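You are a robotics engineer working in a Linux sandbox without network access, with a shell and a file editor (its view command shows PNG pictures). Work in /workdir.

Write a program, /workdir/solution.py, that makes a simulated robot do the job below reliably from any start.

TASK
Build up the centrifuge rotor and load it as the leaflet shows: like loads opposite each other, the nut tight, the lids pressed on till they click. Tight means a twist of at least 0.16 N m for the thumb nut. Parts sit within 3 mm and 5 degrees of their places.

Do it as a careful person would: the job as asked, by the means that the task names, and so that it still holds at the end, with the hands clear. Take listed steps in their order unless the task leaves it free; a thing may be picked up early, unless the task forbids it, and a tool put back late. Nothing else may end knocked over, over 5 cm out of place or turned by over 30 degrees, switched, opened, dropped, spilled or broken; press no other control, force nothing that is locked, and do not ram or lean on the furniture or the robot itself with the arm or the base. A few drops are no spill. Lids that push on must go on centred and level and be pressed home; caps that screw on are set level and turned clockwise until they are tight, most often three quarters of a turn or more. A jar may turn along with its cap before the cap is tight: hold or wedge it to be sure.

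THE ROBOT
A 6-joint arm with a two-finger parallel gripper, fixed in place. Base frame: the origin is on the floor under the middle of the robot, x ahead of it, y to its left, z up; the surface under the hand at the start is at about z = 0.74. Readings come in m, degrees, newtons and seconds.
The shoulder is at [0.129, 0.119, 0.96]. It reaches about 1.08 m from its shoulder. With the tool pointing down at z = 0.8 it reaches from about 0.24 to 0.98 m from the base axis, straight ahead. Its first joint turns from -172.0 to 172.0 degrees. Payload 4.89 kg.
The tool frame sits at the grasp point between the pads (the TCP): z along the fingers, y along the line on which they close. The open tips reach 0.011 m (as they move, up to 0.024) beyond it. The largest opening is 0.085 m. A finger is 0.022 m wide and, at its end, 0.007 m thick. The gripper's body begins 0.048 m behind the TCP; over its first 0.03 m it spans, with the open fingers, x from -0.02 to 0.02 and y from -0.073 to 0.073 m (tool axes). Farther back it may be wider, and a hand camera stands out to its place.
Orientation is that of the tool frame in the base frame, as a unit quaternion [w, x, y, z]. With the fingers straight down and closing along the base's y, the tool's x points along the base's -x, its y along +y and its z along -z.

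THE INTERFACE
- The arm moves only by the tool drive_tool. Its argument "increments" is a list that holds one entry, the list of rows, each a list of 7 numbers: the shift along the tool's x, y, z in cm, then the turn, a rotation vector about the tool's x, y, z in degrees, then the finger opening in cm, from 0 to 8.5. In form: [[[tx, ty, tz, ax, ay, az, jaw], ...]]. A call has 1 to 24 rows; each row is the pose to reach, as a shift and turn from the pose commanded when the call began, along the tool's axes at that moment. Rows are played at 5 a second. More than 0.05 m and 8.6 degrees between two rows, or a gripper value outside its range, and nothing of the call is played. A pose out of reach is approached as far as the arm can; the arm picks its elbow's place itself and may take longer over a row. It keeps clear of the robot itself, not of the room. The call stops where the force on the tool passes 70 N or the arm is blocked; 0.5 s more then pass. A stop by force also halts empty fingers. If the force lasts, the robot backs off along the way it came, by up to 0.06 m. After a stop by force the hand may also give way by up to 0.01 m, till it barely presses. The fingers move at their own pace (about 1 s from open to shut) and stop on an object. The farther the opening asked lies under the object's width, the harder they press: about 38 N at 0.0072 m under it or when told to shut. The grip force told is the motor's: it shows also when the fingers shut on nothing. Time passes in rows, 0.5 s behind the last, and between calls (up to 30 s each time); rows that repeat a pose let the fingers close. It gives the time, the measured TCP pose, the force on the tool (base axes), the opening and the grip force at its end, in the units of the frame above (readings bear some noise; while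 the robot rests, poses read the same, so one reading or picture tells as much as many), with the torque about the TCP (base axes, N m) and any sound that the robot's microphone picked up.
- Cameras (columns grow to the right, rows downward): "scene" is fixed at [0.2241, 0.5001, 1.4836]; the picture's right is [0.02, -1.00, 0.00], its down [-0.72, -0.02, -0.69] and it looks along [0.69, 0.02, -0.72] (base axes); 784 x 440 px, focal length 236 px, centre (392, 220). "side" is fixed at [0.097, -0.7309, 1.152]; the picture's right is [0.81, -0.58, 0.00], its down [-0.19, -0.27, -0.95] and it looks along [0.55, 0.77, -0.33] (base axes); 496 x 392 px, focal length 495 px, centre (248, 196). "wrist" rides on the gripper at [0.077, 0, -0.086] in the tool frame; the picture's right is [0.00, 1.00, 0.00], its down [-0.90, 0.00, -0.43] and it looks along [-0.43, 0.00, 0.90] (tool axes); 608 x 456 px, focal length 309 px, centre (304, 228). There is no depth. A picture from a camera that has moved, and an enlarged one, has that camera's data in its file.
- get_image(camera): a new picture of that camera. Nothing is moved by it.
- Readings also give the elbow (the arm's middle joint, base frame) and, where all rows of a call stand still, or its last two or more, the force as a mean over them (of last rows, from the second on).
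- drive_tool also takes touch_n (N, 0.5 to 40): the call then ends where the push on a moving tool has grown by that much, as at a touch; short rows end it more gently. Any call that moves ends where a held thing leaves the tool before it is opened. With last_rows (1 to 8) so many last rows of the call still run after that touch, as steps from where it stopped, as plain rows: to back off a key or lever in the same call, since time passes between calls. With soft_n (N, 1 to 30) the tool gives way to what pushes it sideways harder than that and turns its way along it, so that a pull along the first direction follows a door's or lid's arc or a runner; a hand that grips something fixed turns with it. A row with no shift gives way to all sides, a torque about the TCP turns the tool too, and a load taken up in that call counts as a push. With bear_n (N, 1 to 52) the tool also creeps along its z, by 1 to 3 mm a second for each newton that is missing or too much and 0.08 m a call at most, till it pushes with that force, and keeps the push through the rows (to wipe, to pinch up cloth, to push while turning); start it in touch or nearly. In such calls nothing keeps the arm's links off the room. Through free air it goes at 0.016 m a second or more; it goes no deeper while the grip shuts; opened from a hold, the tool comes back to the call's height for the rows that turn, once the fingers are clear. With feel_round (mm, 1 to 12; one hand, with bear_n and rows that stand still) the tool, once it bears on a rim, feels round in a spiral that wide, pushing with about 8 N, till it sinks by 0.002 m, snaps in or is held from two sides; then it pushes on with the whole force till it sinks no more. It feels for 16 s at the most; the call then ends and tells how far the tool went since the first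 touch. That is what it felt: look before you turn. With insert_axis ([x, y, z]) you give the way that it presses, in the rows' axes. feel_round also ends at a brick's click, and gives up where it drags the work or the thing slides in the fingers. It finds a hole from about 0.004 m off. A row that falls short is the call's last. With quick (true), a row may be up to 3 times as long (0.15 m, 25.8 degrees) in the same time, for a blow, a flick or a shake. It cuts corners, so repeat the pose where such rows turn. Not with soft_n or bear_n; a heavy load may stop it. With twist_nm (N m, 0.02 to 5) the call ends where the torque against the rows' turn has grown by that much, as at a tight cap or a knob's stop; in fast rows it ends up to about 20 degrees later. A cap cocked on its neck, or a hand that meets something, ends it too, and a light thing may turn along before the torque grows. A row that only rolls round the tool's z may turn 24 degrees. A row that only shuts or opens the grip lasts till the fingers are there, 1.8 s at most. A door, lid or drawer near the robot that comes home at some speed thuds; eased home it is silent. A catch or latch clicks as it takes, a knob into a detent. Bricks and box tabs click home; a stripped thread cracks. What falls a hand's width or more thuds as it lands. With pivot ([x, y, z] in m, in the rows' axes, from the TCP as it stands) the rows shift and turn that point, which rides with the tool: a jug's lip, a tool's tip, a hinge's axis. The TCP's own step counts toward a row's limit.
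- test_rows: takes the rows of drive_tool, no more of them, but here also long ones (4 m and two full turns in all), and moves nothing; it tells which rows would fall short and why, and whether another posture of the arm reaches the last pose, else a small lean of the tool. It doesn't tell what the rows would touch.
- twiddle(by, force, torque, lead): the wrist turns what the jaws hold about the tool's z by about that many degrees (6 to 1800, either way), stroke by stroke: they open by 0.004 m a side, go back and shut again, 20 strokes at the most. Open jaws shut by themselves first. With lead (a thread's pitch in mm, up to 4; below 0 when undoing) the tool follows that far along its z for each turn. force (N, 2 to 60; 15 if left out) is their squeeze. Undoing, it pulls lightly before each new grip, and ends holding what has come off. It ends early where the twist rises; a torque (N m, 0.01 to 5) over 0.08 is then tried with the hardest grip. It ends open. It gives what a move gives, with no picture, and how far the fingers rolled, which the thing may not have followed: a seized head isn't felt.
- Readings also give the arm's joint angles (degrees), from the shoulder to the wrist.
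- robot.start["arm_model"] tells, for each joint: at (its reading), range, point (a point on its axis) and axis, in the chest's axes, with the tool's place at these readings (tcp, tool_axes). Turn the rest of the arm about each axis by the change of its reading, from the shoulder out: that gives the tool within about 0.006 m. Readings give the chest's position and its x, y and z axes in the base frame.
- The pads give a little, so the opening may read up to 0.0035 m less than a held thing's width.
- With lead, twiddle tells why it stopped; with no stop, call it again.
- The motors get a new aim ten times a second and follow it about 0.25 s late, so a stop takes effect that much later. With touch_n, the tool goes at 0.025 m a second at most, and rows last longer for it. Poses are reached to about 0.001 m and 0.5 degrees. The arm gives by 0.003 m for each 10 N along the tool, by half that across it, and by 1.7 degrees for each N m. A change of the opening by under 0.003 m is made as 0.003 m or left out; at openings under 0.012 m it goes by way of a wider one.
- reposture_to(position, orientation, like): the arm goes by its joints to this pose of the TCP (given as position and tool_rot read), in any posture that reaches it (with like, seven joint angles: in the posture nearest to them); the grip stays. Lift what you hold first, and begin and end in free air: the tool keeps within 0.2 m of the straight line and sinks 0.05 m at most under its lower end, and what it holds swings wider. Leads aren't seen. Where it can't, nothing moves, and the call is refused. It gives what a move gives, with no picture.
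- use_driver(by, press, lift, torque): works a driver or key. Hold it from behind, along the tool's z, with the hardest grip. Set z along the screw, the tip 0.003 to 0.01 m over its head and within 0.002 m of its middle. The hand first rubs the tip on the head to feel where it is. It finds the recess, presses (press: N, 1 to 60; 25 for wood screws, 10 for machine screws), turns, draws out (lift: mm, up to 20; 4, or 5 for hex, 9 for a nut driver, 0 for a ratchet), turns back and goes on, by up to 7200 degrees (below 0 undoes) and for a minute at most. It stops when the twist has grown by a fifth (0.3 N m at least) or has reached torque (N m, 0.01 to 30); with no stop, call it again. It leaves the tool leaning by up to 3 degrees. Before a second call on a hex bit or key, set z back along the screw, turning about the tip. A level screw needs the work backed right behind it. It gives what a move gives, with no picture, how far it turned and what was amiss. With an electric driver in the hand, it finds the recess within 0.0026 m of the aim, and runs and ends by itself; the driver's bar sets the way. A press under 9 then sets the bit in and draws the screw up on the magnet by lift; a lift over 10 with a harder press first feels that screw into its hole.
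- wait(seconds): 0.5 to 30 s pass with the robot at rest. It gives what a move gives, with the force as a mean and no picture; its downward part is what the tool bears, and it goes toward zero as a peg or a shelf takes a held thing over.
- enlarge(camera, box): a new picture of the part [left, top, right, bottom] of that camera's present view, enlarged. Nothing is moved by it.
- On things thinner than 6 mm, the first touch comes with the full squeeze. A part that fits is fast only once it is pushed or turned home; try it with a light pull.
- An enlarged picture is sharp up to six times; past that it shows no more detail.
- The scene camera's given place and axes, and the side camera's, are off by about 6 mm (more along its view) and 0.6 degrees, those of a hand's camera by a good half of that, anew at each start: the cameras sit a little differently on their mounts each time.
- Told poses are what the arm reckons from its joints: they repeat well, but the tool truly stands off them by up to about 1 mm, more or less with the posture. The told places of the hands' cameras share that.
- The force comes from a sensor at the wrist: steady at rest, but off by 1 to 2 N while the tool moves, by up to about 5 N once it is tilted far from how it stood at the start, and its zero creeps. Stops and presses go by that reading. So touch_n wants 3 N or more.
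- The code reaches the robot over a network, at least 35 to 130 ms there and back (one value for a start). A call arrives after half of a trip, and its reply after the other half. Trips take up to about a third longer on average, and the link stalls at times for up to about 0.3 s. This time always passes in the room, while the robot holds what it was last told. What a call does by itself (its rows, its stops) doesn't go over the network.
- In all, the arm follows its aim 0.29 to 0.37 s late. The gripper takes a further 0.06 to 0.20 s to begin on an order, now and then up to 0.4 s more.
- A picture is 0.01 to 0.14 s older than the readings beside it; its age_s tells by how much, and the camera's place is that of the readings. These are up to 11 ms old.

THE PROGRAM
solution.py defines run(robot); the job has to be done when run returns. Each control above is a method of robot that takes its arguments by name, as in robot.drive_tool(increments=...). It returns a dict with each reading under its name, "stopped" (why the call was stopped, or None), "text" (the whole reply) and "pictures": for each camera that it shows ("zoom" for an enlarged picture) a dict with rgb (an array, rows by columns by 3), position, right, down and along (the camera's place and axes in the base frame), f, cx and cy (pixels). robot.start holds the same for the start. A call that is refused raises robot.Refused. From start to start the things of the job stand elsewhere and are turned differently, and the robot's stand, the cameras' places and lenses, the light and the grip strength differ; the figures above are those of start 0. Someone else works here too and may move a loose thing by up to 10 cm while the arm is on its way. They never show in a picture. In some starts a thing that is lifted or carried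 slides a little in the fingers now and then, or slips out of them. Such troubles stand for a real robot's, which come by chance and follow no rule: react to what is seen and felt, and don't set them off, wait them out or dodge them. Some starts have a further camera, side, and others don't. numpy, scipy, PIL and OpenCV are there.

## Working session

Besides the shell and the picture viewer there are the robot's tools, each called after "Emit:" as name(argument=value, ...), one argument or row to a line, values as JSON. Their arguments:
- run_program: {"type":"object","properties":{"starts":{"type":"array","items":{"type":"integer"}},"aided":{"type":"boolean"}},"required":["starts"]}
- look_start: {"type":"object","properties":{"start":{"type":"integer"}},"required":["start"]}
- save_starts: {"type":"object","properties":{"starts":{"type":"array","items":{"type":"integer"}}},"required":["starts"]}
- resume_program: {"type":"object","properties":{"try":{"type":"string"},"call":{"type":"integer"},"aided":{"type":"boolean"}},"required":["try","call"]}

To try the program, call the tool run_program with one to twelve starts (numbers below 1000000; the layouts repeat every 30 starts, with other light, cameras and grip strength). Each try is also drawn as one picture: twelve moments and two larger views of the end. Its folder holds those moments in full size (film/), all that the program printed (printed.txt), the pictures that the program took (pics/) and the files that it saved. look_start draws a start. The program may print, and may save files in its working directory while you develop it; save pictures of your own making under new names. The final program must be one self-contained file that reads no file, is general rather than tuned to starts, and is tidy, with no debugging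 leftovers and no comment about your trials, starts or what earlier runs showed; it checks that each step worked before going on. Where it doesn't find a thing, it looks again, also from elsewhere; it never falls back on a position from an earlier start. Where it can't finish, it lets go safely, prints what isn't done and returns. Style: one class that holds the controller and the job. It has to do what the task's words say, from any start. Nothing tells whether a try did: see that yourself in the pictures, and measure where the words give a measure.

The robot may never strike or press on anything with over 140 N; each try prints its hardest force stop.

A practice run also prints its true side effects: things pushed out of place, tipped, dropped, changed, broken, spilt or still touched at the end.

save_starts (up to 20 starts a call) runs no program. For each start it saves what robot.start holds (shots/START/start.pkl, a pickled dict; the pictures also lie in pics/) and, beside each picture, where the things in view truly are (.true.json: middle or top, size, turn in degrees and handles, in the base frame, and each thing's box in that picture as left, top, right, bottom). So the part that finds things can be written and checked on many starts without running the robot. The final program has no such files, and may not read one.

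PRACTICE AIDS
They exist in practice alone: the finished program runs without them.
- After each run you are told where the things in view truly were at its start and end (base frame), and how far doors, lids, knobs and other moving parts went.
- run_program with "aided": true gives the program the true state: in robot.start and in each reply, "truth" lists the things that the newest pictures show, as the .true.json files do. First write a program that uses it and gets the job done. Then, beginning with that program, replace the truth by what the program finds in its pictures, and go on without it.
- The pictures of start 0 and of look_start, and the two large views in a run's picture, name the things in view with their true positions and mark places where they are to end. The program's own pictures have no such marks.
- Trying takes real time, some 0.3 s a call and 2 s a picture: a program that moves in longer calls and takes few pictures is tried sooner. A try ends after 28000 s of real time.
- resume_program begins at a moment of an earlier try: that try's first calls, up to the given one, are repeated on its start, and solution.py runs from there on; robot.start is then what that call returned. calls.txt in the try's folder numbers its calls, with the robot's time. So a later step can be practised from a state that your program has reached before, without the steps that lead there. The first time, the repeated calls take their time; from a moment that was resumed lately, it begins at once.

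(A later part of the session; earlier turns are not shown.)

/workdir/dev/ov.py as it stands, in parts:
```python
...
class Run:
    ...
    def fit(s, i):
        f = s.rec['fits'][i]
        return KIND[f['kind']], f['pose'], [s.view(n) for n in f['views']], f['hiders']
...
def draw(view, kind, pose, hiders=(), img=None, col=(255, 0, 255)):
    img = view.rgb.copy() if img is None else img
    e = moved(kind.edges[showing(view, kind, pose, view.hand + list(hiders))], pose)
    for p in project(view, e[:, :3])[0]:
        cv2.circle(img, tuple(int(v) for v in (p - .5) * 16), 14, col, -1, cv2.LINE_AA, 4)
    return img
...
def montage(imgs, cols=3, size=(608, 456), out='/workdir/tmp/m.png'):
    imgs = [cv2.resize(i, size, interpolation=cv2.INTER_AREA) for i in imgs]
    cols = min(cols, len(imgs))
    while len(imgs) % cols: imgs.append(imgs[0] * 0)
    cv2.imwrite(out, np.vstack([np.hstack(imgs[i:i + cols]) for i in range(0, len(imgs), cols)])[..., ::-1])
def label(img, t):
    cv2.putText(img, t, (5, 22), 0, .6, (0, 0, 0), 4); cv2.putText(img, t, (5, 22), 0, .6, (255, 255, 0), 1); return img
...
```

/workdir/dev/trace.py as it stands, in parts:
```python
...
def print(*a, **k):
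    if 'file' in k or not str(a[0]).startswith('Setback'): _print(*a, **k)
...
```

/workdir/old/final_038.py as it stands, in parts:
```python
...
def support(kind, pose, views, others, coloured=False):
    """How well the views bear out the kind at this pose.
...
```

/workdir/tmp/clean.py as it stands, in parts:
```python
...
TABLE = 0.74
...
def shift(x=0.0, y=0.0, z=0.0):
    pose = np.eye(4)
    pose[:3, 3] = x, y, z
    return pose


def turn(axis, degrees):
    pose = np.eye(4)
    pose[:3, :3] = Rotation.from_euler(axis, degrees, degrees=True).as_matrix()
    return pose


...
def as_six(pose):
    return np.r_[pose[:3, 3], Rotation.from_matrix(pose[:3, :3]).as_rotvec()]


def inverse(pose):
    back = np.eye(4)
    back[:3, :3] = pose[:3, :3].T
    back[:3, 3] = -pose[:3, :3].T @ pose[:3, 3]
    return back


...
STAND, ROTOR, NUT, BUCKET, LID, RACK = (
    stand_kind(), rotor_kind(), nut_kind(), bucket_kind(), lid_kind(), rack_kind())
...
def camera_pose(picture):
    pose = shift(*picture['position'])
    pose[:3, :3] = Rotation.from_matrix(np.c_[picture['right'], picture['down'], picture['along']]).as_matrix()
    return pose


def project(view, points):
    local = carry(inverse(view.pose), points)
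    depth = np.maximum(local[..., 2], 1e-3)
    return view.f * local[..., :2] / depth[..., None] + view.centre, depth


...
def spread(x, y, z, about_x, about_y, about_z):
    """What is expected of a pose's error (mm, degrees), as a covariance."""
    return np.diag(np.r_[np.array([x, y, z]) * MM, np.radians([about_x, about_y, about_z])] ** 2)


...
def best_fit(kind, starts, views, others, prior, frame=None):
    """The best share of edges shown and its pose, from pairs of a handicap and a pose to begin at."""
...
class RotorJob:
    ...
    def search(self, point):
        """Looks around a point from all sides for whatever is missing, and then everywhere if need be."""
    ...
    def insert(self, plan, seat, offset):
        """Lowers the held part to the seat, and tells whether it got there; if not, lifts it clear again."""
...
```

View /workdir/tmp/m_ends.png

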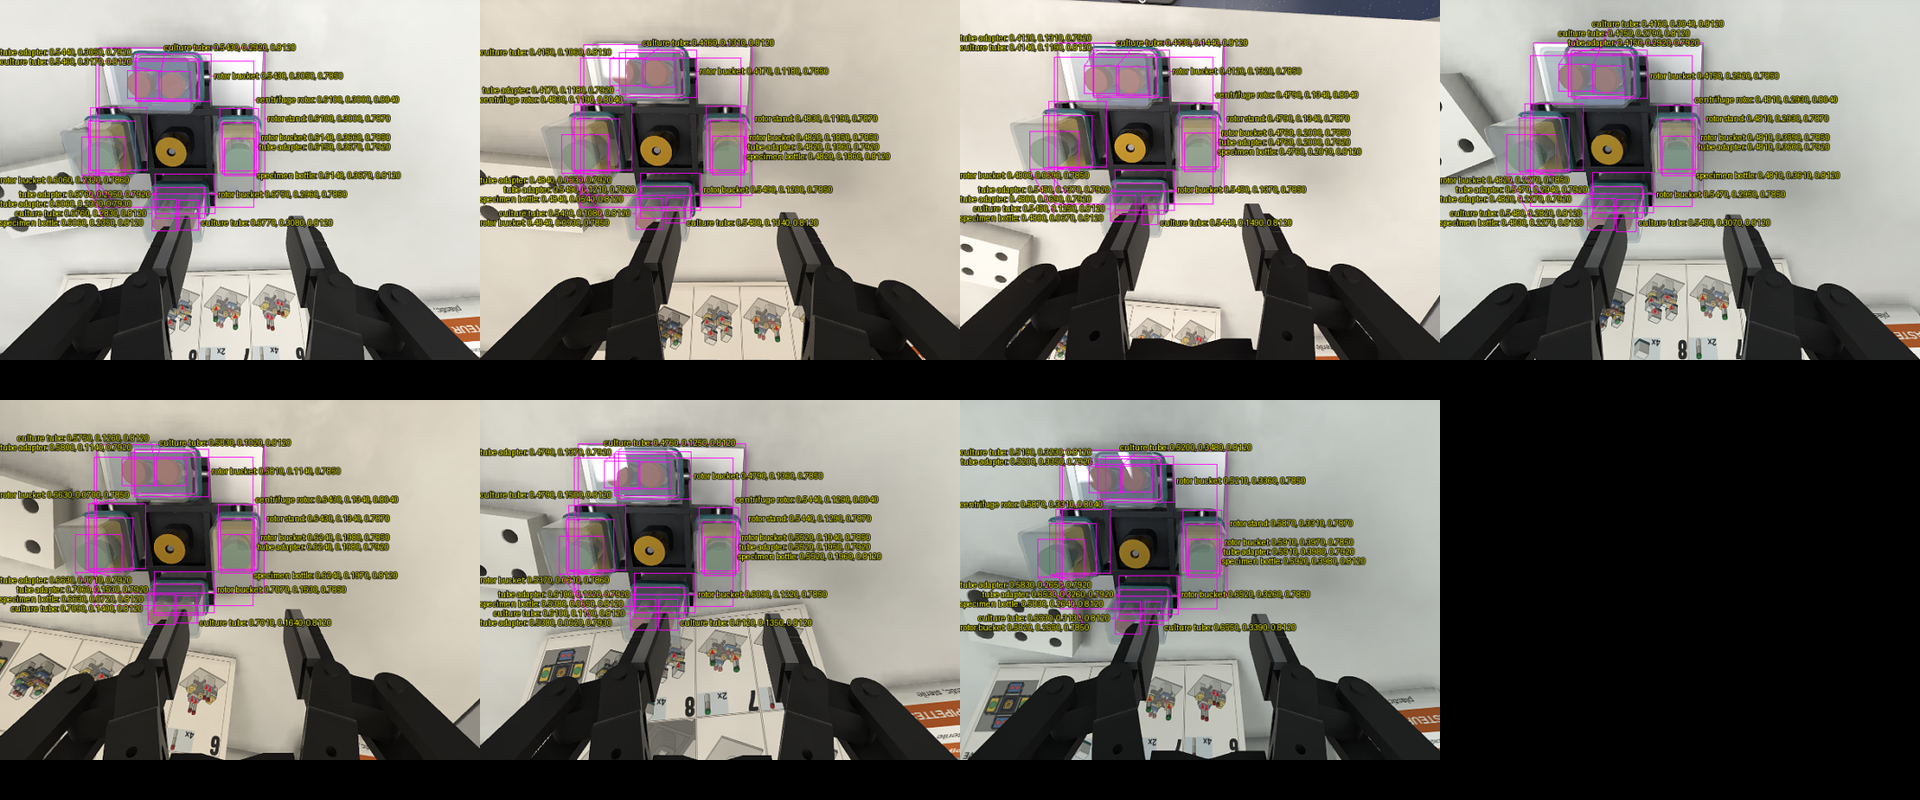

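```bash
cd /workdir; cat > tmp/sw.py <<'EOF'
import sys,json; sys.path.insert(0,'/workdir/dev')
from ov import *
d=glob.glob('/workdir/runs/'+sys.argv[1])[0]; n=int(sys.argv[2])
calls=[l.split() for l in open(d+'/calls.txt')]
pc=[int(c[0]) for c in calls if c[3] in('get_image','enlarge')]
fs=[f for f in sorted(glob.glob(d+'/pics/*.png'),key=lambda f:int(f.split('/')[-1].split('_')[0])) if not f.split('/')[-1].startswith('000_')]
imgs=[label(cv2.imread(f)[...,::-1].copy(),str(c)) for f,c in list(zip(fs,pc))[-n:]]
montage(imgs,4,(480,360),'/workdir/tmp/m%s.png'%sys.argv[3])
EOF
python3 tmp/sw.py 039_start156 12 a; python3 tmp/sw.py 039_start161 12 b; tail -52 runs/039_start156/calls.txt | awk '{printf "%s:%s:%s ",$1,$2,substr($4,1,5)}'; echo; tail -45 runs/039_start161/calls.txt | awk '{printf "%s:%s:%s ",$1,$2,substr($4,1,5)}'
```

```text
699:1311.4:drive 700:1314.8:drive 701:1316.5:drive 702:1317.9:drive 703:1322.0:drive 704:1322.1:enlar 705:1322.4:enlar 706:1323.7:drive 707:1326.4:drive 708:1327.3:drive 709:1327.4:enlar 710:1328.8:drive 711:1330.4:drive 712:1331.9:drive 713:1333.0:drive 714:1334.3:drive 715:1334.4:enlar 716:1334.5:enlar 717:1335.7:drive 718:1338.5:drive 719:1339.4:drive 720:1339.4:enlar 721:1340.8:drive 722:1342.7:drive 723:1344.2:drive 724:1345.3:drive 725:1346.6:drive 726:1346.7:enlar 727:1346.8:enlar 728:1348.1:drive 729:1350.8:drive 730:1351.8:drive 731:1351.8:enlar 732:1353.3:drive 733:1355.1:drive 734:1356.7:drive 735:1357.8:drive 736:1359.2:drive 737:1359.3:enlar 738:1359.4:enlar 739:1360.8:drive 740:1363.5:drive 741:1364.4:drive 742:1364.5:enlar 743:1366.0:drive 744:1367.5:drive 745:1369.2:drive 746:1372.2:drive 747:1373.7:drive 748:1375.4:drive 749:1375.5:enlar 750:1376.7:drive 
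571:1104.5:drive 572:1106.3:drive 573:1106.4:enlar 574:1107.8:test_ 575:1112.0:drive 576:1112.1:get_i 577:1114.2:drive 578:1114.4:enlar 579:1115.6:drive 580:1118.8:drive 581:1120.6:drive 582:1122.0:drive 583:1127.2:drive 584:1128.8:drive 585:1128.9:enlar 586:1130.7:drive 587:1133.7:drive 588:1135.9:drive 589:1137.4:drive 590:1139.2:drive 591:1139.4:enlar 592:1139.7:test_ 593:1144.8:drive 594:1144.9:get_i 595:1147.0:drive 596:1147.1:enlar 597:1148.6:drive 598:1151.7:drive 599:1153.3:drive 600:1154.7:drive 601:1159.6:drive 602:1159.7:enlar 603:1159.9:enlar 604:1161.2:drive 605:1164.2:drive 606:1165.2:drive 607:1165.3:enlar 608:1166.7:drive 609:1168.3:drive 610:1170.0:drive 611:1172.9:drive 612:1174.5:drive 613:1176.2:drive 614:1176.3:enlar 615:1177.8:drive 
```

View /workdir/tmp/ma.png

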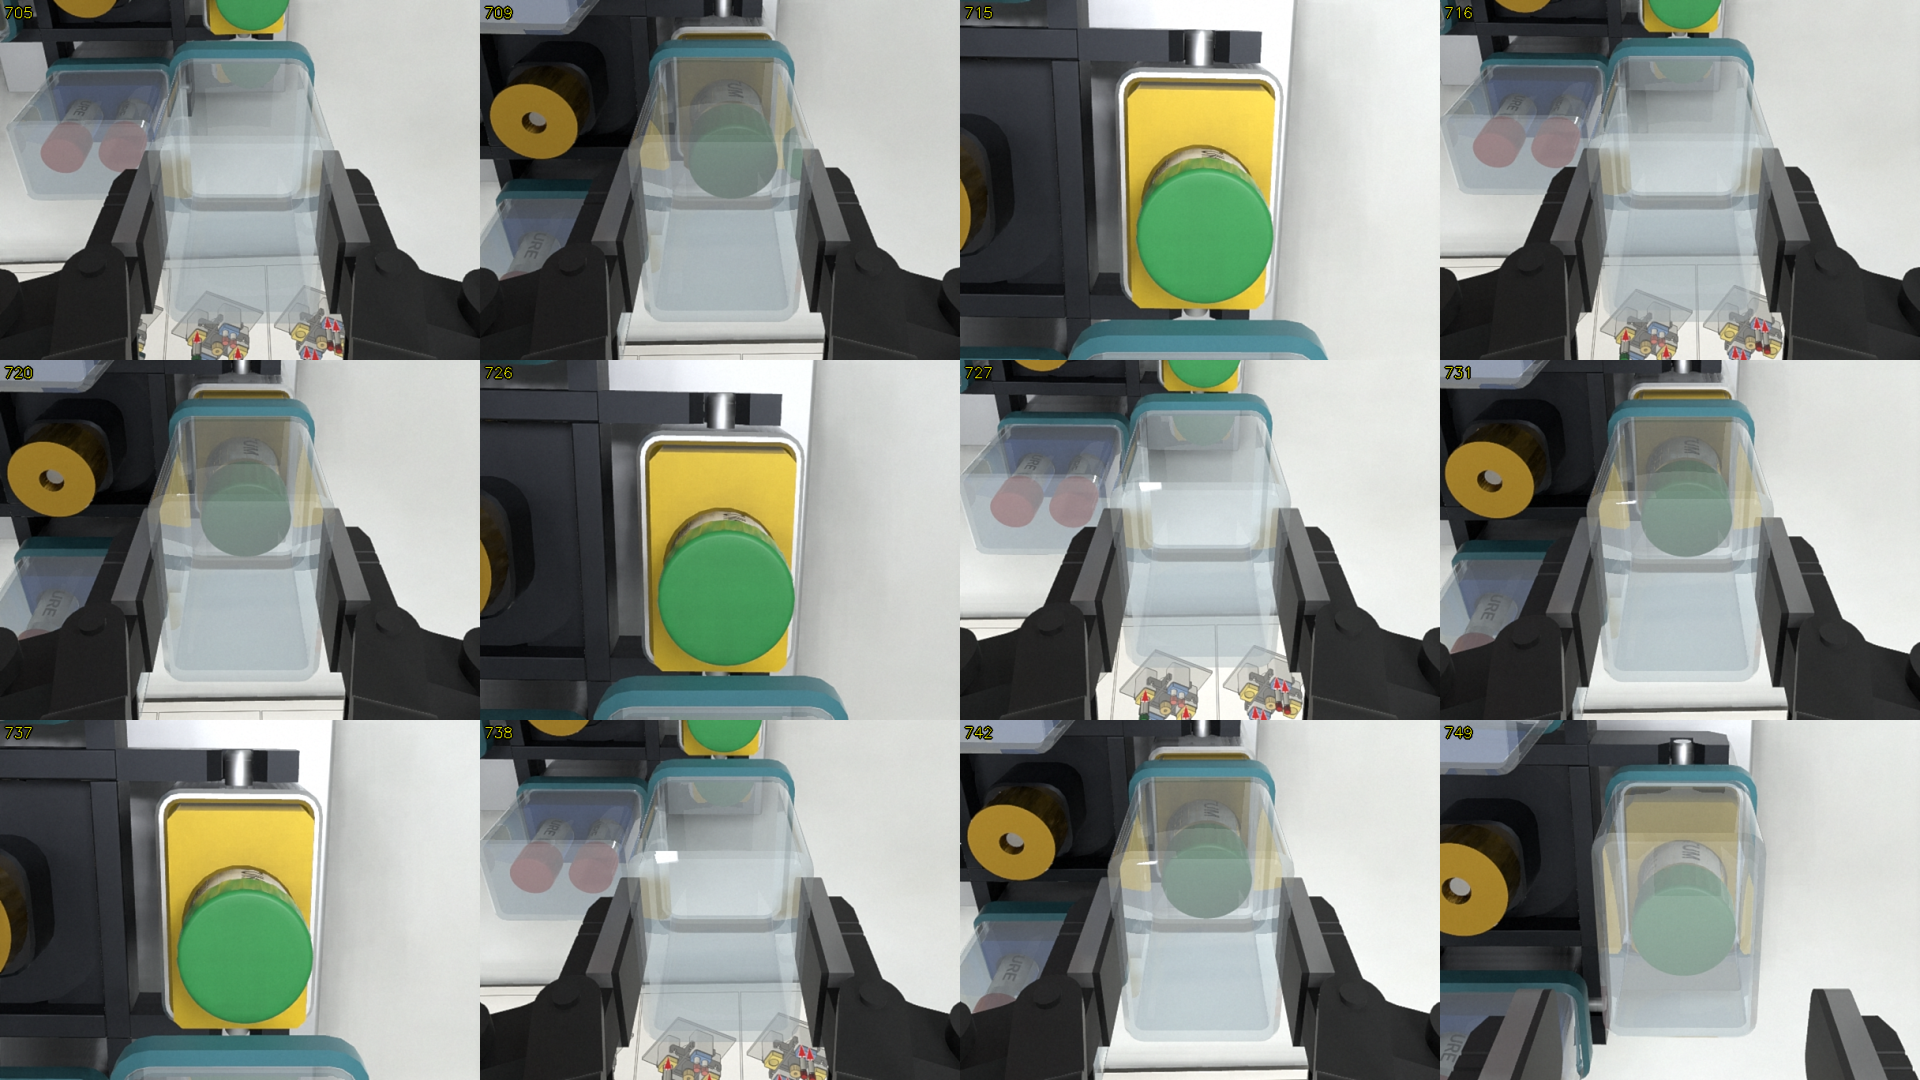

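View /workdir/tmp/mb.png

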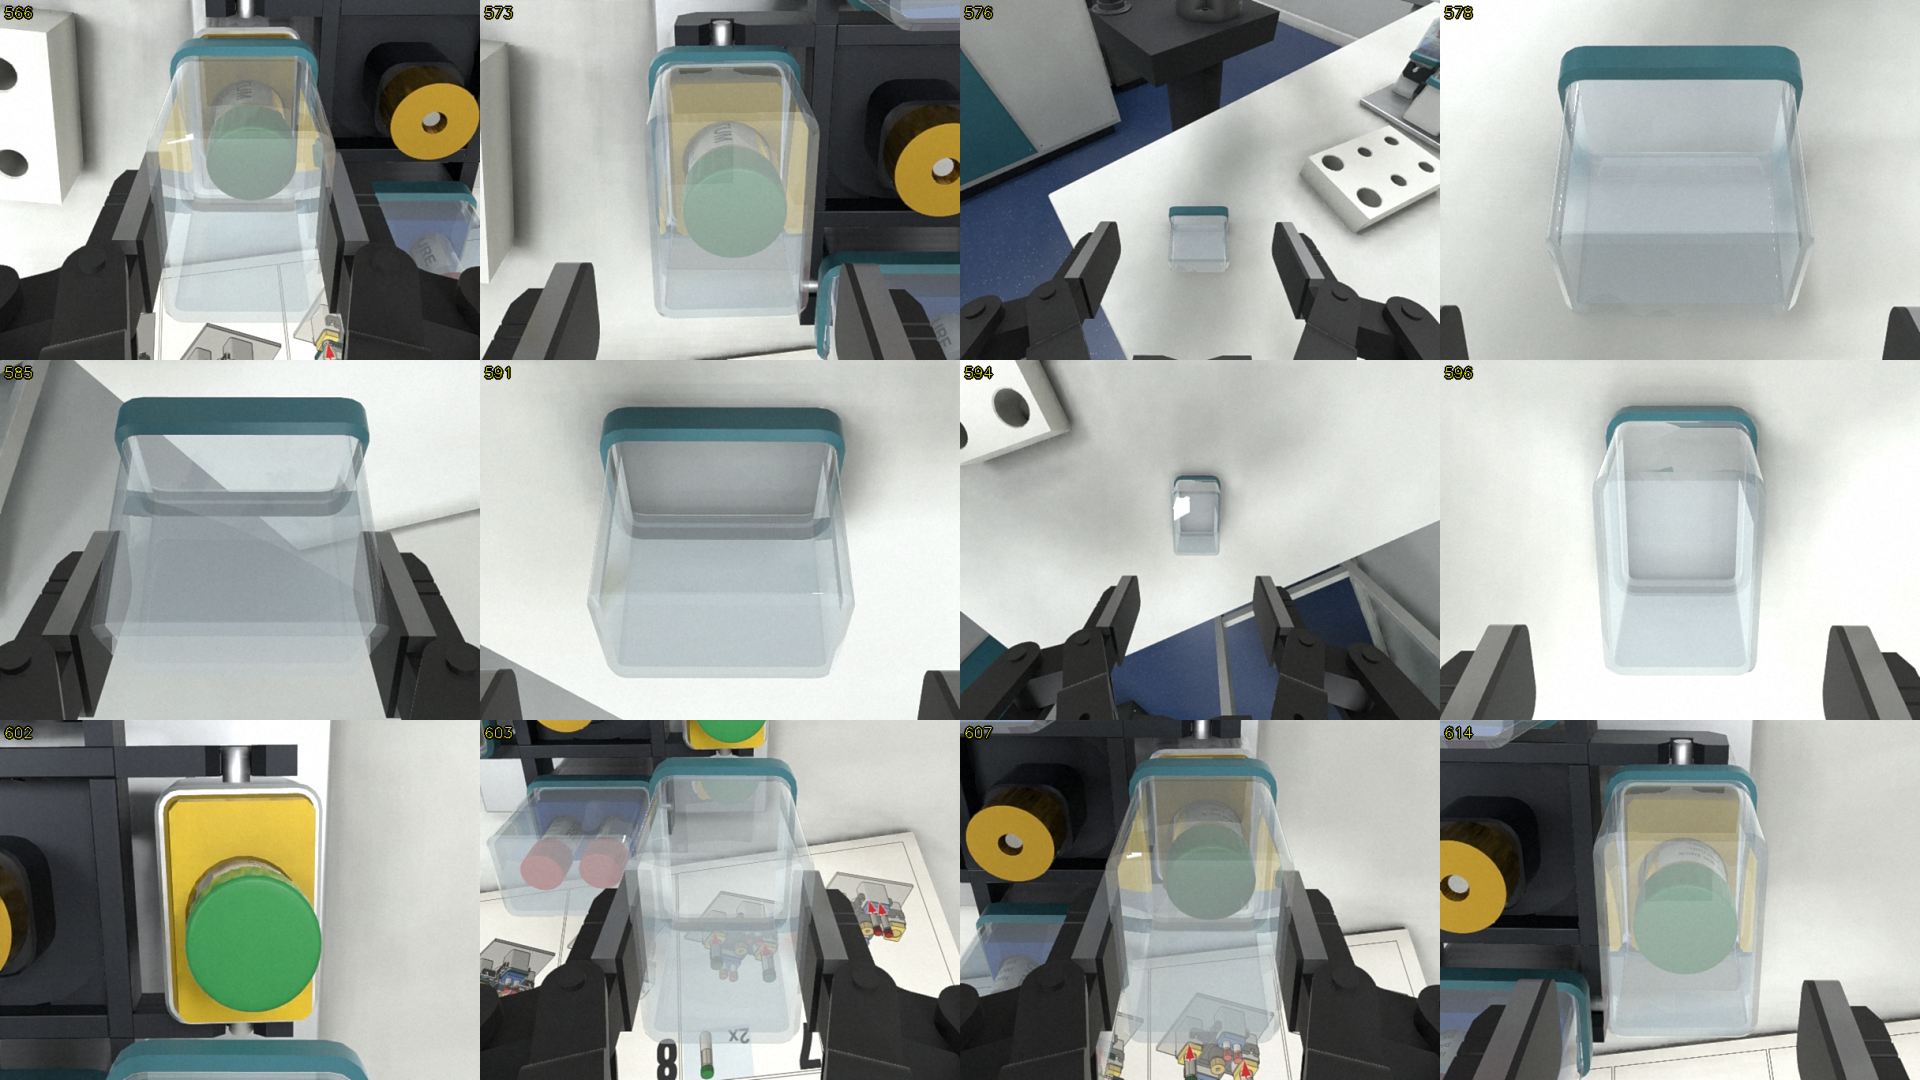

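```bash
cd /workdir; grep -n "def lid_kind" -A14 dev/p2_kinds.py; grep -n "def holds_for" -A24 dev/p*.py; cat runs/039_start161/pics/$(ls runs/039_start161/pics | sort -n | grep json | tail -11 | head -1)
```

```text
97:def lid_kind():
98-    rim = loft([ring(0, 32.2, 23.3, 7.8), ring(8, 32.2, 23.3, 7.8), ring(10.25, 29.9, 21, 5.6)])
99-    dome = loft([ring(10.25, 29.9, 21, 5.6), ring(55, 29.9, 21, 5.6), ring(57.2, 27.7, 18.8, 3.4)],
100-                spacing=4, skip=[0], painted=False)
101-    return make_kind('lid', 4, 'teal', 180, [rim, dome], [block(30.7, 21.8, (0.5, 8))],
102-                     [block(32.2, 23.3, (0, 10)), block(29.9, 21, (10, 57.2))],
103-                     [turn('x', 92.6), turn('y', 92.6), turn('x', 180)],
104-                     [(90, 42, [38]), (0, 60, [38, 30]), (0, 64.4, [4]), (90, 46.6, [4])], 0.75)
105-
106-
107-def rack_kind():
108-    holes = [(x, side * y, r) for x, y, r in [(-50.5, 26, 9.5), (-0.5, 26, 9.5), (51.5, 29, 13.5)]
109-             for side in (1, -1)]
110-    bores = [loft([ring(35, r + 3), ring(35, r), ring(33, r)], shift(x * MM, y * MM), skip=[0, 2])[::2]
111-             for x, y, r in holes]
dev/p4_arm.py:111:def holds_for(name):
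dev/p4_arm.py-112-    """The ways to hold a kind of part: the tool's pose in the part's frame, widths and a cost."""
dev/p4_arm.py-113-    kind, holds = next(kind for kind in KINDS if kind.name == name), []
dev/p4_arm.py-114-    for rank, (closing, width, heights) in enumerate(kind.grips):
dev/p4_arm.py-115-        for (order, height), lean, bite in itertools.product(enumerate(heights), range(-165, 181, 15), (8, 4, 0)):
dev/p4_arm.py-116-            tool = (hand_at(0, 0, height * MM, closing - 90, lean) @ shift(z=bite * MM - tip_reach(width * MM)))
dev/p4_arm.py-117-            openings = [opening for opening in (round(width) + extra for extra in (18, 11, 7))
dev/p4_arm.py-118-                        if gap(carry(tool, hand_points(opening)), kind.hull) > 1.0 * MM
dev/p4_arm.py-119-                        and gap(carry(tool @ shift(z=-0.02), hand_points(opening)), kind.hull) > 1.0 * MM]
dev/p4_arm.py-120-            snug = gap(carry(tool, hand_points(round(width))), kind.hull) > -0.8 * MM
dev/p4_arm.py-121-            if openings and snug and kind.height / MM - height + bite >= 4.5:
dev/p4_arm.py-122-                holds.append(Record(tool=tool, width=round(width), openings=openings,
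dev/p4_arm.py-123-                                    cost=1.5 * rank + 0.5 * order + (8 - bite) / 4))
dev/p4_arm.py-124-    return holds
{"position": [0.4617, 0.0706, 1.0059], "right": [0.1128, 0.9936, -0.0037], "down": [0.8941, -0.0999, 0.4365], "along": [0.4334, -0.0526, -0.8997], "f": 788.7, "cx": 311.7, "cy": 225.4, "age_s": 0.05}
```

```bash
cd /workdir; cat > solution.py <<'EOF'
def run(robot):
    print(robot.start['position'], robot.start['grip_width'])
    n = [0]
    def pic(tag, zoom=True):
        robot.enlarge(camera='wrist', box=[182, 140, 420, 319] if zoom else [130, 120, 478, 381]); n[0] += 1; print(n[0], tag)
    def go(y, z, jaw, rows=4, **k):
        r = robot.drive_tool(increments=[[[0, y * i / rows, z * i / rows, 0, 0, 0, jaw] for i in range(1, rows + 1)] + [[0, y, z, 0, 0, 0, jaw]]], **k)
        print('  ', r['position'], r['grip_width'], r['grip_force'], r['force'], r['stopped'])
    robot.wait(seconds=10); pic('waited')
    for y, shut in ((0, 4.35), (-0.2, 4.35), (0.2, 3.2)):
        go(y, 0, 6.2, 2); go(0, 5.5, 6.2, 4); pic('down', False)
        go(0, 0, 5.2, 1); go(0, 0, shut, 1); pic('shut', False)
        go(0, 0, 5.0, 1); pic('open', False)
        go(0, -5.5, 5.0, 4); pic('up')
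        robot.wait(seconds=10); pic('waited')
EOF
cat > tmp/sw2.py <<'EOF'
import sys,json; sys.path.insert(0,'/workdir/dev')
from ov import *
def load(d):
    calls=[l.split() for l in open(d+'/calls.txt')]
    pc=[int(c[0]) for c in calls if c[3] in('get_image','enlarge')]
    fs=[f for f in sorted(glob.glob(d+'/pics/*.png'),key=lambda f:int(f.split('/')[-1].split('_')[0])) if not f.split('/')[-1].startswith('000_')]
    return list(zip(fs,pc[-len(fs):]))
def vw(f):
    s=json.load(open(f[:-3]+'json')); rgb=cv2.imread(f)[...,::-1].copy()
    return Record(rgb=rgb,f=s['f'],centre=np.array([s['cx'],s['cy']]),pose=camera_pose(s),hand=[],made={},white=np.ones(3)*np.percentile(rgb.mean(2),92))
def swing(v,lid):
    frame=lid@shift(z=-0.0105)
    starts=[(0,shift(x,y)@frame@turn('x',a)@inverse(frame)@lid) for a in (0,-6,6) for x in (-.003,0,.003) for y in (-.003,0,.003)]
    q,p=best_fit(LID,[(-.1,s) for _,s in starts],[v],[],spread(3,3,2,8,.5,2),frame)
    return q,p,np.degrees(as_six(inverse(lid)@p)[3])
if __name__=='__main__':
    d=glob.glob('/workdir/runs/'+sys.argv[1])[0]; x,y,yaw=map(float,sys.argv[2].split(',')); n=int(sys.argv[3]); imgs=[]
    lids=[shift(x,y,TABLE+.046)@turn('z',yaw+a)@shift(0,.0661,-.0343+.0597) for a in (0,90,180,270)]
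    for f,c in load(d)[-n:]:
        v=vw(f); lid=min(lids,key=lambda l:np.linalg.norm(project(v,l[:3,3])[0]-[304,228]))
        if len(sys.argv)>4 and c not in map(int,sys.argv[4:]): continue
        q,p,a=swing(v,lid); print(c,'q%.2f swing %.1f (+ = top inward)'%(q,a),flush=True); imgs.append(label(draw(v,LID,p),'%d %.1f'%(c,a)))
    montage(imgs,4,(480,360))
EOF
(OMP_NUM_THREADS=1 python3 tmp/sw2.py 039_start161 .544,.129,84 20 573 614; cp tmp/m.png tmp/mc.png) 2>&1 | tail
```

```text
573 q0.44 swing 0.3 (+ = top inward)
614 q0.54 swing -0.9 (+ = top inward)
```

Emit:
resume_program(
  try="039_start161",
  call=573,
)

```text
start 161: the program ran to its end; ended at 1180 s after 38 calls; force stops 0; side effects: none; picture: runs/040_start161/film.png
truly, at the start (base frame, m): rotor stand middle [0.544, 0.129, 0.787], turned 174.0 degrees; centrifuge rotor middle [0.651, 0.532, 0.758], turned 101.0 degrees; rotor bucket middle [0.452, 0.383, 0.773], turned -122.0 degrees; tube adapter middle [0.357, -0.228, 0.776], turned 171.0 degrees; culture tube middle [0.53, -0.057, 0.795], turned -103.0 degrees; culture tube middle [0.519, -0.106, 0.795], turned -103.0 degrees; rotor bucket middle [0.375, 0.26, 0.773], turned -152.0 degrees; tube adapter middle [0.425, -0.134, 0.776], turned -41.0 degrees; culture tube middle [0.581, -0.069, 0.795], turned -103.0 degrees; culture tube middle [0.569, -0.118, 0.795], turned -103.0 degrees; rotor bucket middle [0.621, 0.353, 0.773], turned 84.0 degrees; tube adapter middle [0.378, -0.04, 0.776], turned -85.0 degrees; specimen bottle middle [0.675, -0.357, 0.79], turned -38.0 degrees; rotor bucket middle [0.453, 0.551, 0.773], turned -90.0 degrees; tube adapter middle [0.389, 0.117, 0.776], turned 140.0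 degrees; specimen bottle middle [0.8, -0.158, 0.79], turned -68.0 degrees
truly, at the end (base frame, m): rotor stand middle [0.544, 0.129, 0.787], turned 174.0 degrees; centrifuge rotor middle [0.544, 0.129, 0.804], turned 84.0 degrees; rotor bucket middle [0.609, 0.123, 0.785], turned -96.0 degrees; tube adapter middle [0.61, 0.123, 0.792], turned -96.0 degrees; culture tube middle [0.479, 0.149, 0.812], turned 46.0 degrees; culture tube middle [0.61, 0.11, 0.812], turned -79.0 degrees; rotor bucket middle [0.538, 0.062, 0.785], turned 174.0 degrees; tube adapter middle [0.479, 0.136, 0.792], turned 84.0 degrees; culture tube middle [0.476, 0.124, 0.812], turned -54.0 degrees; culture tube middle [0.612, 0.135, 0.812], turned 18.0 degrees; rotor bucket middle [0.551, 0.194, 0.785], turned 175.0 degrees; tube adapter middle [0.551, 0.195, 0.792], turned -5.0 degrees; specimen bottle middle [0.539, 0.065, 0.812], turned -18.0 degrees; rotor bucket middle [0.479, 0.136, 0.785], turned -96.0 degrees; tube adapter middle [0.539, 0.063, 0.792], turned 174.0 degrees; specimen bottle middle [0.551, 0.196, 0.812], turned -172.0 degrees
[0.5388, 0.0622, 0.9189] 0.0505
1 waited
   [0.5388, 0.0622, 0.9188] 0.0623 0.0 [-1.1, -0.7, -0.5] None
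   [0.5388, 0.0622, 0.8633] 0.0623 0.1 [-1.0, -0.4, 0.4] None
2 down
   [0.5388, 0.0622, 0.8633] 0.0524 0.0 [-1.0, -0.6, 0.8] None
   [0.5388, 0.0622, 0.8633] 0.0437 0.0 [-1.3, -0.4, 0.7] None
3 shut
   [0.5388, 0.0622, 0.8633] 0.0505 0.0 [-1.5, -0.3, 0.6] None
4 open
   [0.5387, 0.0622, 0.9184] 0.0505 0.0 [-1.1, -0.6, -0.4] None
5 up
6 waited
   [0.5386, 0.0604, 0.9183] 0.0623 0.1 [-0.9, -0.6, -0.5] None
   [0.5391, 0.0603, 0.8633] 0.0623 0.1 [-1.4, -0.7, 0.3] None
7 down
   [0.5391, 0.0603, 0.8633] 0.0524 0.0 [-1.1, -0.4, 0.4] None
   [0.5391, 0.0603, 0.8633] 0.0437 0.0 [-0.9, -0.7, 0.4] None
8 shut
   [0.5391, 0.0603, 0.8633] 0.0505 0.2 [-1.3, -0.6, 0.3] None
9 open
   [0.5386, 0.0605, 0.9182] 0.0505 0.1 [-0.9, -0.5, -0.6] None
10 up
11 waited
   [0.5393, 0.0625, 0.9182] 0.0623 0.0 [-1.0, -0.6, -0.2] None
   [0.5392, 0.0624, 0.8635] 0.0623 0.1 [-1.5, -1.0, 0.9] None
12 down
   [0.5392, 0.0624, 0.8636] 0.0524 0.0 [-1.5, -1.2, 0.8] None
   [0.5392, 0.0624, 0.8637] 0.0414 27.6 [-1.5, -0.8, 1.2] None
13 shut
   [0.5391, 0.0624, 0.8631] 0.0505 0.0 [-1.0, -0.7, 0.1] None
14 open
   [0.5389, 0.0625, 0.9186] 0.0505 0.0 [-1.0, -1.3, -0.7] None
15 up
16 waited
```

```bash
cd /workdir; cp old/final_038.py solution.py; python3 - <<'EOF'
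import sys; sys.path.insert(0,'/workdir/dev')
from ov import *
fs=[f for f in sorted(glob.glob('/workdir/runs/040_start161/pics/*_zoom.png'),key=lambda f:int(f.split('/')[-1].split('_')[0]))][-16:]
montage([label(cv2.imread(f)[...,::-1].copy(),str(i+1)) for i,f in enumerate(fs)][:1]+[label(cv2.imread(f)[...,::-1].copy(),str(i+2)) for i,f in enumerate(fs[1:])],4,(480,360),'/workdir/tmp/ma.png')
EOF
cat > tmp/sw3.py <<'EOF'
import sys; sys.path.insert(0,'/workdir/tmp')
from sw2 import *
lid=shift(.544,.129,TABLE+.046)@turn('z',174)@shift(0,.0661,-.0343+.0597)
fs=[f for f in sorted(glob.glob('/workdir/runs/040_start161/pics/*_zoom.png'),key=lambda f:int(f.split('/')[-1].split('_')[0]))][-16:]
imgs=[]
for i in (0,4,5,10,15):
    v=vw(fs[i]); frame=lid@shift(z=-0.0105); out=[]
    for a in (0,4,8,-4):
        p=fit(LID,frame@turn('x',a)@inverse(frame)@lid,[v],[],spread(3,3,.5,8,.3,2),frame); s=support(LID,p,[v],[]); out.append((s.share,np.degrees(as_six(inverse(lid)@p)[3]),p))
    print(i+1,['q%.2f %.1f'%o[:2] for o in out]); imgs.append(draw(v,LID,max(out,key=lambda o:o[0])[2]))
montage(imgs,3,(608,456),'/workdir/tmp/mb.png')
EOF
python3 tmp/sw3.py
```

```text
1 ['q0.41 -1.7', 'q0.28 3.0', 'q0.20 6.8', 'q0.26 -2.3']
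5 ['q0.41 -1.5', 'q0.28 3.0', 'q0.25 6.9', 'q0.31 -2.7']
6 ['q0.41 -1.5', 'q0.28 3.1', 'q0.26 6.8', 'q0.30 -2.9']
11 ['q0.38 -1.8', 'q0.32 2.4', 'q0.16 6.8', 'q0.31 -2.3']
16 ['q0.42 -1.6', 'q0.31 3.5', 'q0.24 6.8', 'q0.24 -2.6']
```

View /workdir/tmp/ma.png

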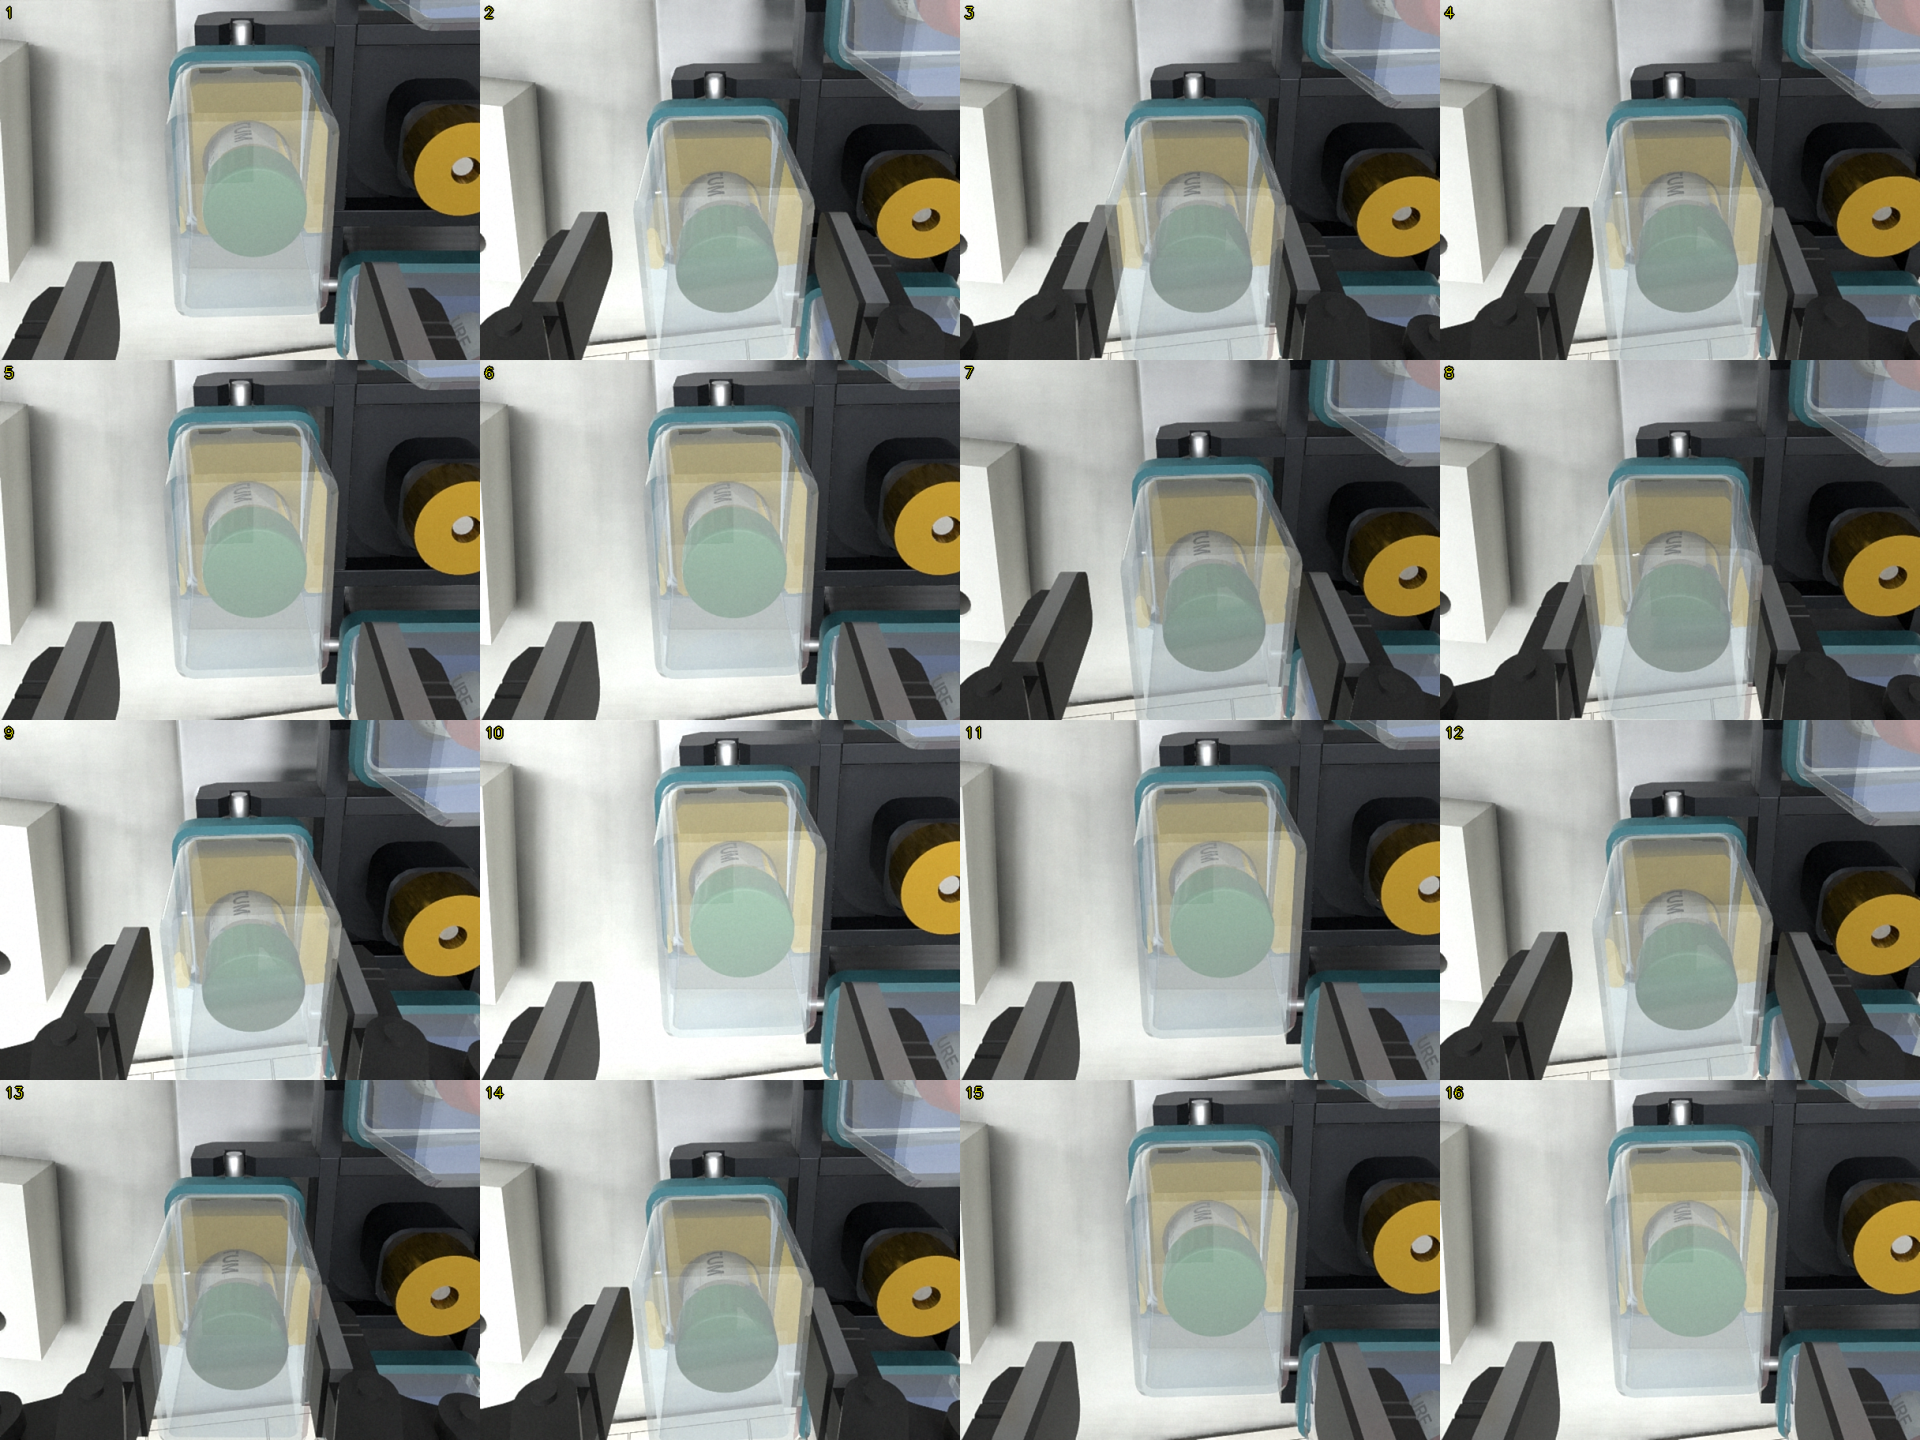

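```bash
cd /workdir; python3 - <<'EOF'
import re,glob,numpy as np
R=[]
for f in sorted(glob.glob('runs/03[234]_*/log.txt')):
    seat=None; D={}; last=None; B={}
    for l in open(f):
        m=re.search(r'======== (.*) (\d+) clock',l)
        if m: seat=int(m[2])
        m=re.search(r'confirm -> (.*) q\S+ \[(\S+) (\S+) (\S+)\|.*\] \((\S+) (\S+)',l)
        if m and m[1] in('bucket','yellow adapter') and seat: B[seat]=np.array([float(m[2]),float(m[3])])
        if m and m[1]=='rotor' and seat in(2,3,4,5): C=np.array([float(m[2]),float(m[3])])
        if m: last=np.array([float(m[2]),float(m[3])])
        m=re.search(r'seat err \((\S+) (\S+)',l)
        if m and seat: D[seat]=(float(m[2]),np.linalg.norm(last-C) if seat>5 else 0)
    try:
        for b,a,l in((14,8,18),(15,9,19)): R.append([D[a][0],D[a][1]-66.1,np.linalg.norm(B[b]-C)-66.1,D[b][0],D[b][1]-66.1,np.linalg.norm(B[l]-C)-66.1,D[l][0],D[l][1]-66.1])
    except KeyError: pass
R=np.array(R); np.set_printoptions(precision=1,suppress=True,linewidth=150)
print('adErr adRad adRad2 botErr botRad bucRad lidErr lidRad'); print(R[np.argsort(R[:,4])]); print(R.mean(0),R.std(0)); np.set_printoptions(precision=2); print(np.corrcoef(R.T)[[3,4]])
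EOF
grep -n "def vial_kind" -A12 dev/p2_kinds.py; grep -n "^TUBE\|^BOTTLE" -A1 dev/p2_kinds.py; grep -A14 "======== bottle 14" runs/034_start136/log.txt | cut -c1-170
```

```text
adErr adRad adRad2 botErr botRad bucRad lidErr lidRad
[[ 0.8 -1.4 -1.6  1.3 -2.9 -1.2  0.2 -1.4]
 [-0.2 -0.5 -0.7 -2.1 -2.8 -0.5 -0.5 -1. ]
 [ 1.  -1.2 -0.8  1.6 -2.4 -0.6  0.5 -1. ]
 [ 0.8 -1.4 -0.9  1.2 -2.1 -0.9  0.4 -1.2]
 [-0.  -0.1 -0.4 -1.5 -1.9 -0.3  0.  -1. ]
 [-0.6 -0.9 -1.  -0.9 -1.8 -0.5 -0.7 -1.2]
 [ 0.5 -0.8 -0.9  0.9 -1.8 -0.3  0.6 -0.9]
 [ 0.5 -1.2 -0.8  0.9 -1.7 -0.4  0.4 -0.8]
 [-0.4 -0.9 -1.3 -0.3 -1.5 -0.4 -0.1 -0.6]
 [ 0.5 -1.  -1.   0.4 -1.5 -0.7  0.3 -1. ]
 [-0.5 -0.9 -1.2 -0.1 -1.3 -0.5  0.5  0. ]
 [ 0.4 -0.3 -0.9 -0.4 -1.2 -0.4 -0.4 -0.8]
 [ 0.4  0.  -0.4  0.6 -1.  -0.2  0.5 -0.7]
 [-0.6  0.7  0.4  1.3 -0.9 -0.4  0.6 -1. ]
 [ 1.  -0.7 -0.6  0.2 -0.8  0.1  0.4 -0.3]
 [-0.2  0.  -0.8 -0.1 -0.7 -0.3 -0.4  0.1]
 [ 1.1 -1.1 -0.7 -0.1 -0.6 -0.3  0.7 -1. ]
 [-0.6 -0.2 -0.5 -0.4 -0.1 -1.2 -0.2 -1. ]
 [ 0.9 -0.7 -0.6 -0.6 -0.  -0.2 -0.2 -0. ]
 [-0.1  0.  -0.6 -0.8  0.2  0.5  0.3  0.2]
 [-0.1 -0.5 -0.3  0.5  0.2  1.5 -2.3 -0.8]
 [-0.1 -0.3 -0.9  1.2  0.4  0.   2.9  3. ]
 [ 0.1 -0.3 -0.2  0.7  0.6  0.   0.2  0.2]
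 [ 0.1  0.4  0.5 -0.3  0.7  0.7 -0.2  0.9]
 [-0.9  0.8  0.4 -0.3  0.7  0.6 -0.1  0.7]
 [ 0.3  0.1  0.6  0.1  0.7  0.4  0.1  0.5]
 [-0.5  0.5  0.5 -0.3  0.9  0.8  0.2  0.6]
 [ 0.2  0.5  0.9 -0.3  1.2  0.7  0.3  0.4]
 [-0.1  1.5  1.4 -0.1  1.3  2.   0.2  2.2]
 [ 0.2 -0.4 -0.4 -1.9  1.4 -0.1 -2.8  2.7]
 [ 0.1 -0.2 -0.3  1.8  1.5  0.7 -0.3  0.4]
 [-0.3  1.3  1.4  0.2  1.6  1.5 -0.3  1.2]
 [ 0.4  0.7  0.9 -0.9  1.7  1.6 -0.   1.6]
 [ 0.1  0.  -0.1  1.8  1.8  0.5  0.3  0.8]
 [-0.3  1.1  1.2  0.7  2.   1.2  0.   1.3]
 [ 0.4  0.5  0.7  1.4  2.1  0.6  0.1  0.7]
 [-0.6 -0.3  0.2  1.9  2.2  0.8 -0.6  0.2]
 [ 0.6 -0.7 -0.8 -3.1  2.2  0.   0.   0.4]
 [-0.3  0.3  0.4 -2.   2.3  0.4 -0.3  0.1]
 [ 0.4  0.   0.1  2.7  2.8  1.  -0.5  0.4]
 [ 0.  -0.4 -0.5  3.4  2.9  0.3  0.3  0.6]
 [ 0.1 -0.   0.1  3.2  3.3  0.6  0.4  1. ]]
[ 0.1 -0.2 -0.2  0.3  0.2  0.2  0.   0.1] [0.5 0.7 0.7 1.4 1.7 0.7 0.8 1.1]
[[ 0.11 -0.05  0.04  1.    0.21  0.11  0.3   0.02]
 [-0.21  0.58  0.65  0.21  1.    0.72 -0.14  0.7 ]]
88:def vial_kind(name, count, paint, body, cap, shoulder, height):
89-    crown = [ring(height - 1 + np.sin(a), cap - 1 + np.cos(a)) for a in np.linspace(0, np.pi / 2, 5)]
90-    edges = [loft([ring(0, body - 0.6), ring(0.6, body), ring(shoulder, body)], spacing=4, skip=[2], painted=False),
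91-             loft([ring(shoulder, cap), *crown])]
92-    return make_kind(name, count, paint, 0, edges, disc(cap, (shoulder, height - 1)) + disc(body, (1, shoulder)),
93-                     disc(cap, (0, height)), [turn('x', 89)],
94-                     [(0, 2 * cap, [height - 9]), (0, 2 * body, [60, 25])])
95-
96-
97-def lid_kind():
98-    rim = loft([ring(0, 32.2, 23.3, 7.8), ring(8, 32.2, 23.3, 7.8), ring(10.25, 29.9, 21, 5.6)])
99-    dome = loft([ring(10.25, 29.9, 21, 5.6), ring(55, 29.9, 21, 5.6), ring(57.2, 27.7, 18.8, 3.4)],
100-                spacing=4, skip=[0], painted=False)
119:TUBE = vial_kind('tube', 4, 'red', 8.05, 9.3, 87.4, 101)
120:BOTTLE = vial_kind('bottle', 2, 'green', 12.05, 13.6, 87.0, 100.3)
121-KINDS = [BLUE, YELLOW, BOTTLE, TUBE, ROTOR, LID, NUT, STAND, RACK, BUCKET]
1189  471  advance ======== bottle 14 clock 906.7
1192  472    plan -> cost 0.0 (hold 0.0 w27 take 0.0 o45 lean 0 leave 0.0 o35 lean 0) [828.1 84.1 0.0|-6 t0.0]
1200  476      confirm -> bottle q0.66 [830.3 85.7 0.0|85 t0.1] (-0.2 -0.4 0.0|-0.1 -0.0 -0.5) #138
1210  480     take -> width 27.3 clock 921.1
1215  482      confirm -> yellow adapter q0.93 [716.4 180.5 15.4|12 t0.1] (-0.7 -0.0 0.0|0.0 -0.0 -0.0) #139
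1217  483      measure_grip -> q0.50 (0.2 -0.0 -0.0|0.5 -0.1 -0.0) foot [ 0.  -0.9 -0. ] #140
1226  487      measure_grip -> q0.58 (0.1 -0.0 0.0|0.2 -0.1 0.0) foot [ 0.  -0.4  0. ] #141
1240  490      . drive 6 z 129.4 [-0.2, -1.6, 1.7] [0.23, 0.09, 0.06] 0.0273 stopped in row 6: F  
1240  490     insert -> True left 0.3
1246  493     confirm -> bottle q0.65 [716.2 180.1 21.3|102 t0.0] (-0.3 0.3 0.0|0.0 0.0 0.1) #142
1246  493     occupy -> seat err (-0.3 -0.3 0.0|-0.0 0.0 90.1)
1246  493  advance ======== bottle 15 clock 939.4
1246  494    plan -> cost 0.0 (hold 0.0 w27 take 0.0 o45 lean 0 leave 0.0 o35 lean 0) [605.1 -41.1 0.0|8 t0.0]
1253  498      confirm -> bottle q0.59 [605.6 -41.3 0.0|74 t0.2] (0.0 -0.4 0.0|-0.1 0.1 3.3) #145
1261  502     take -> width 27.3 clock 951.8
```

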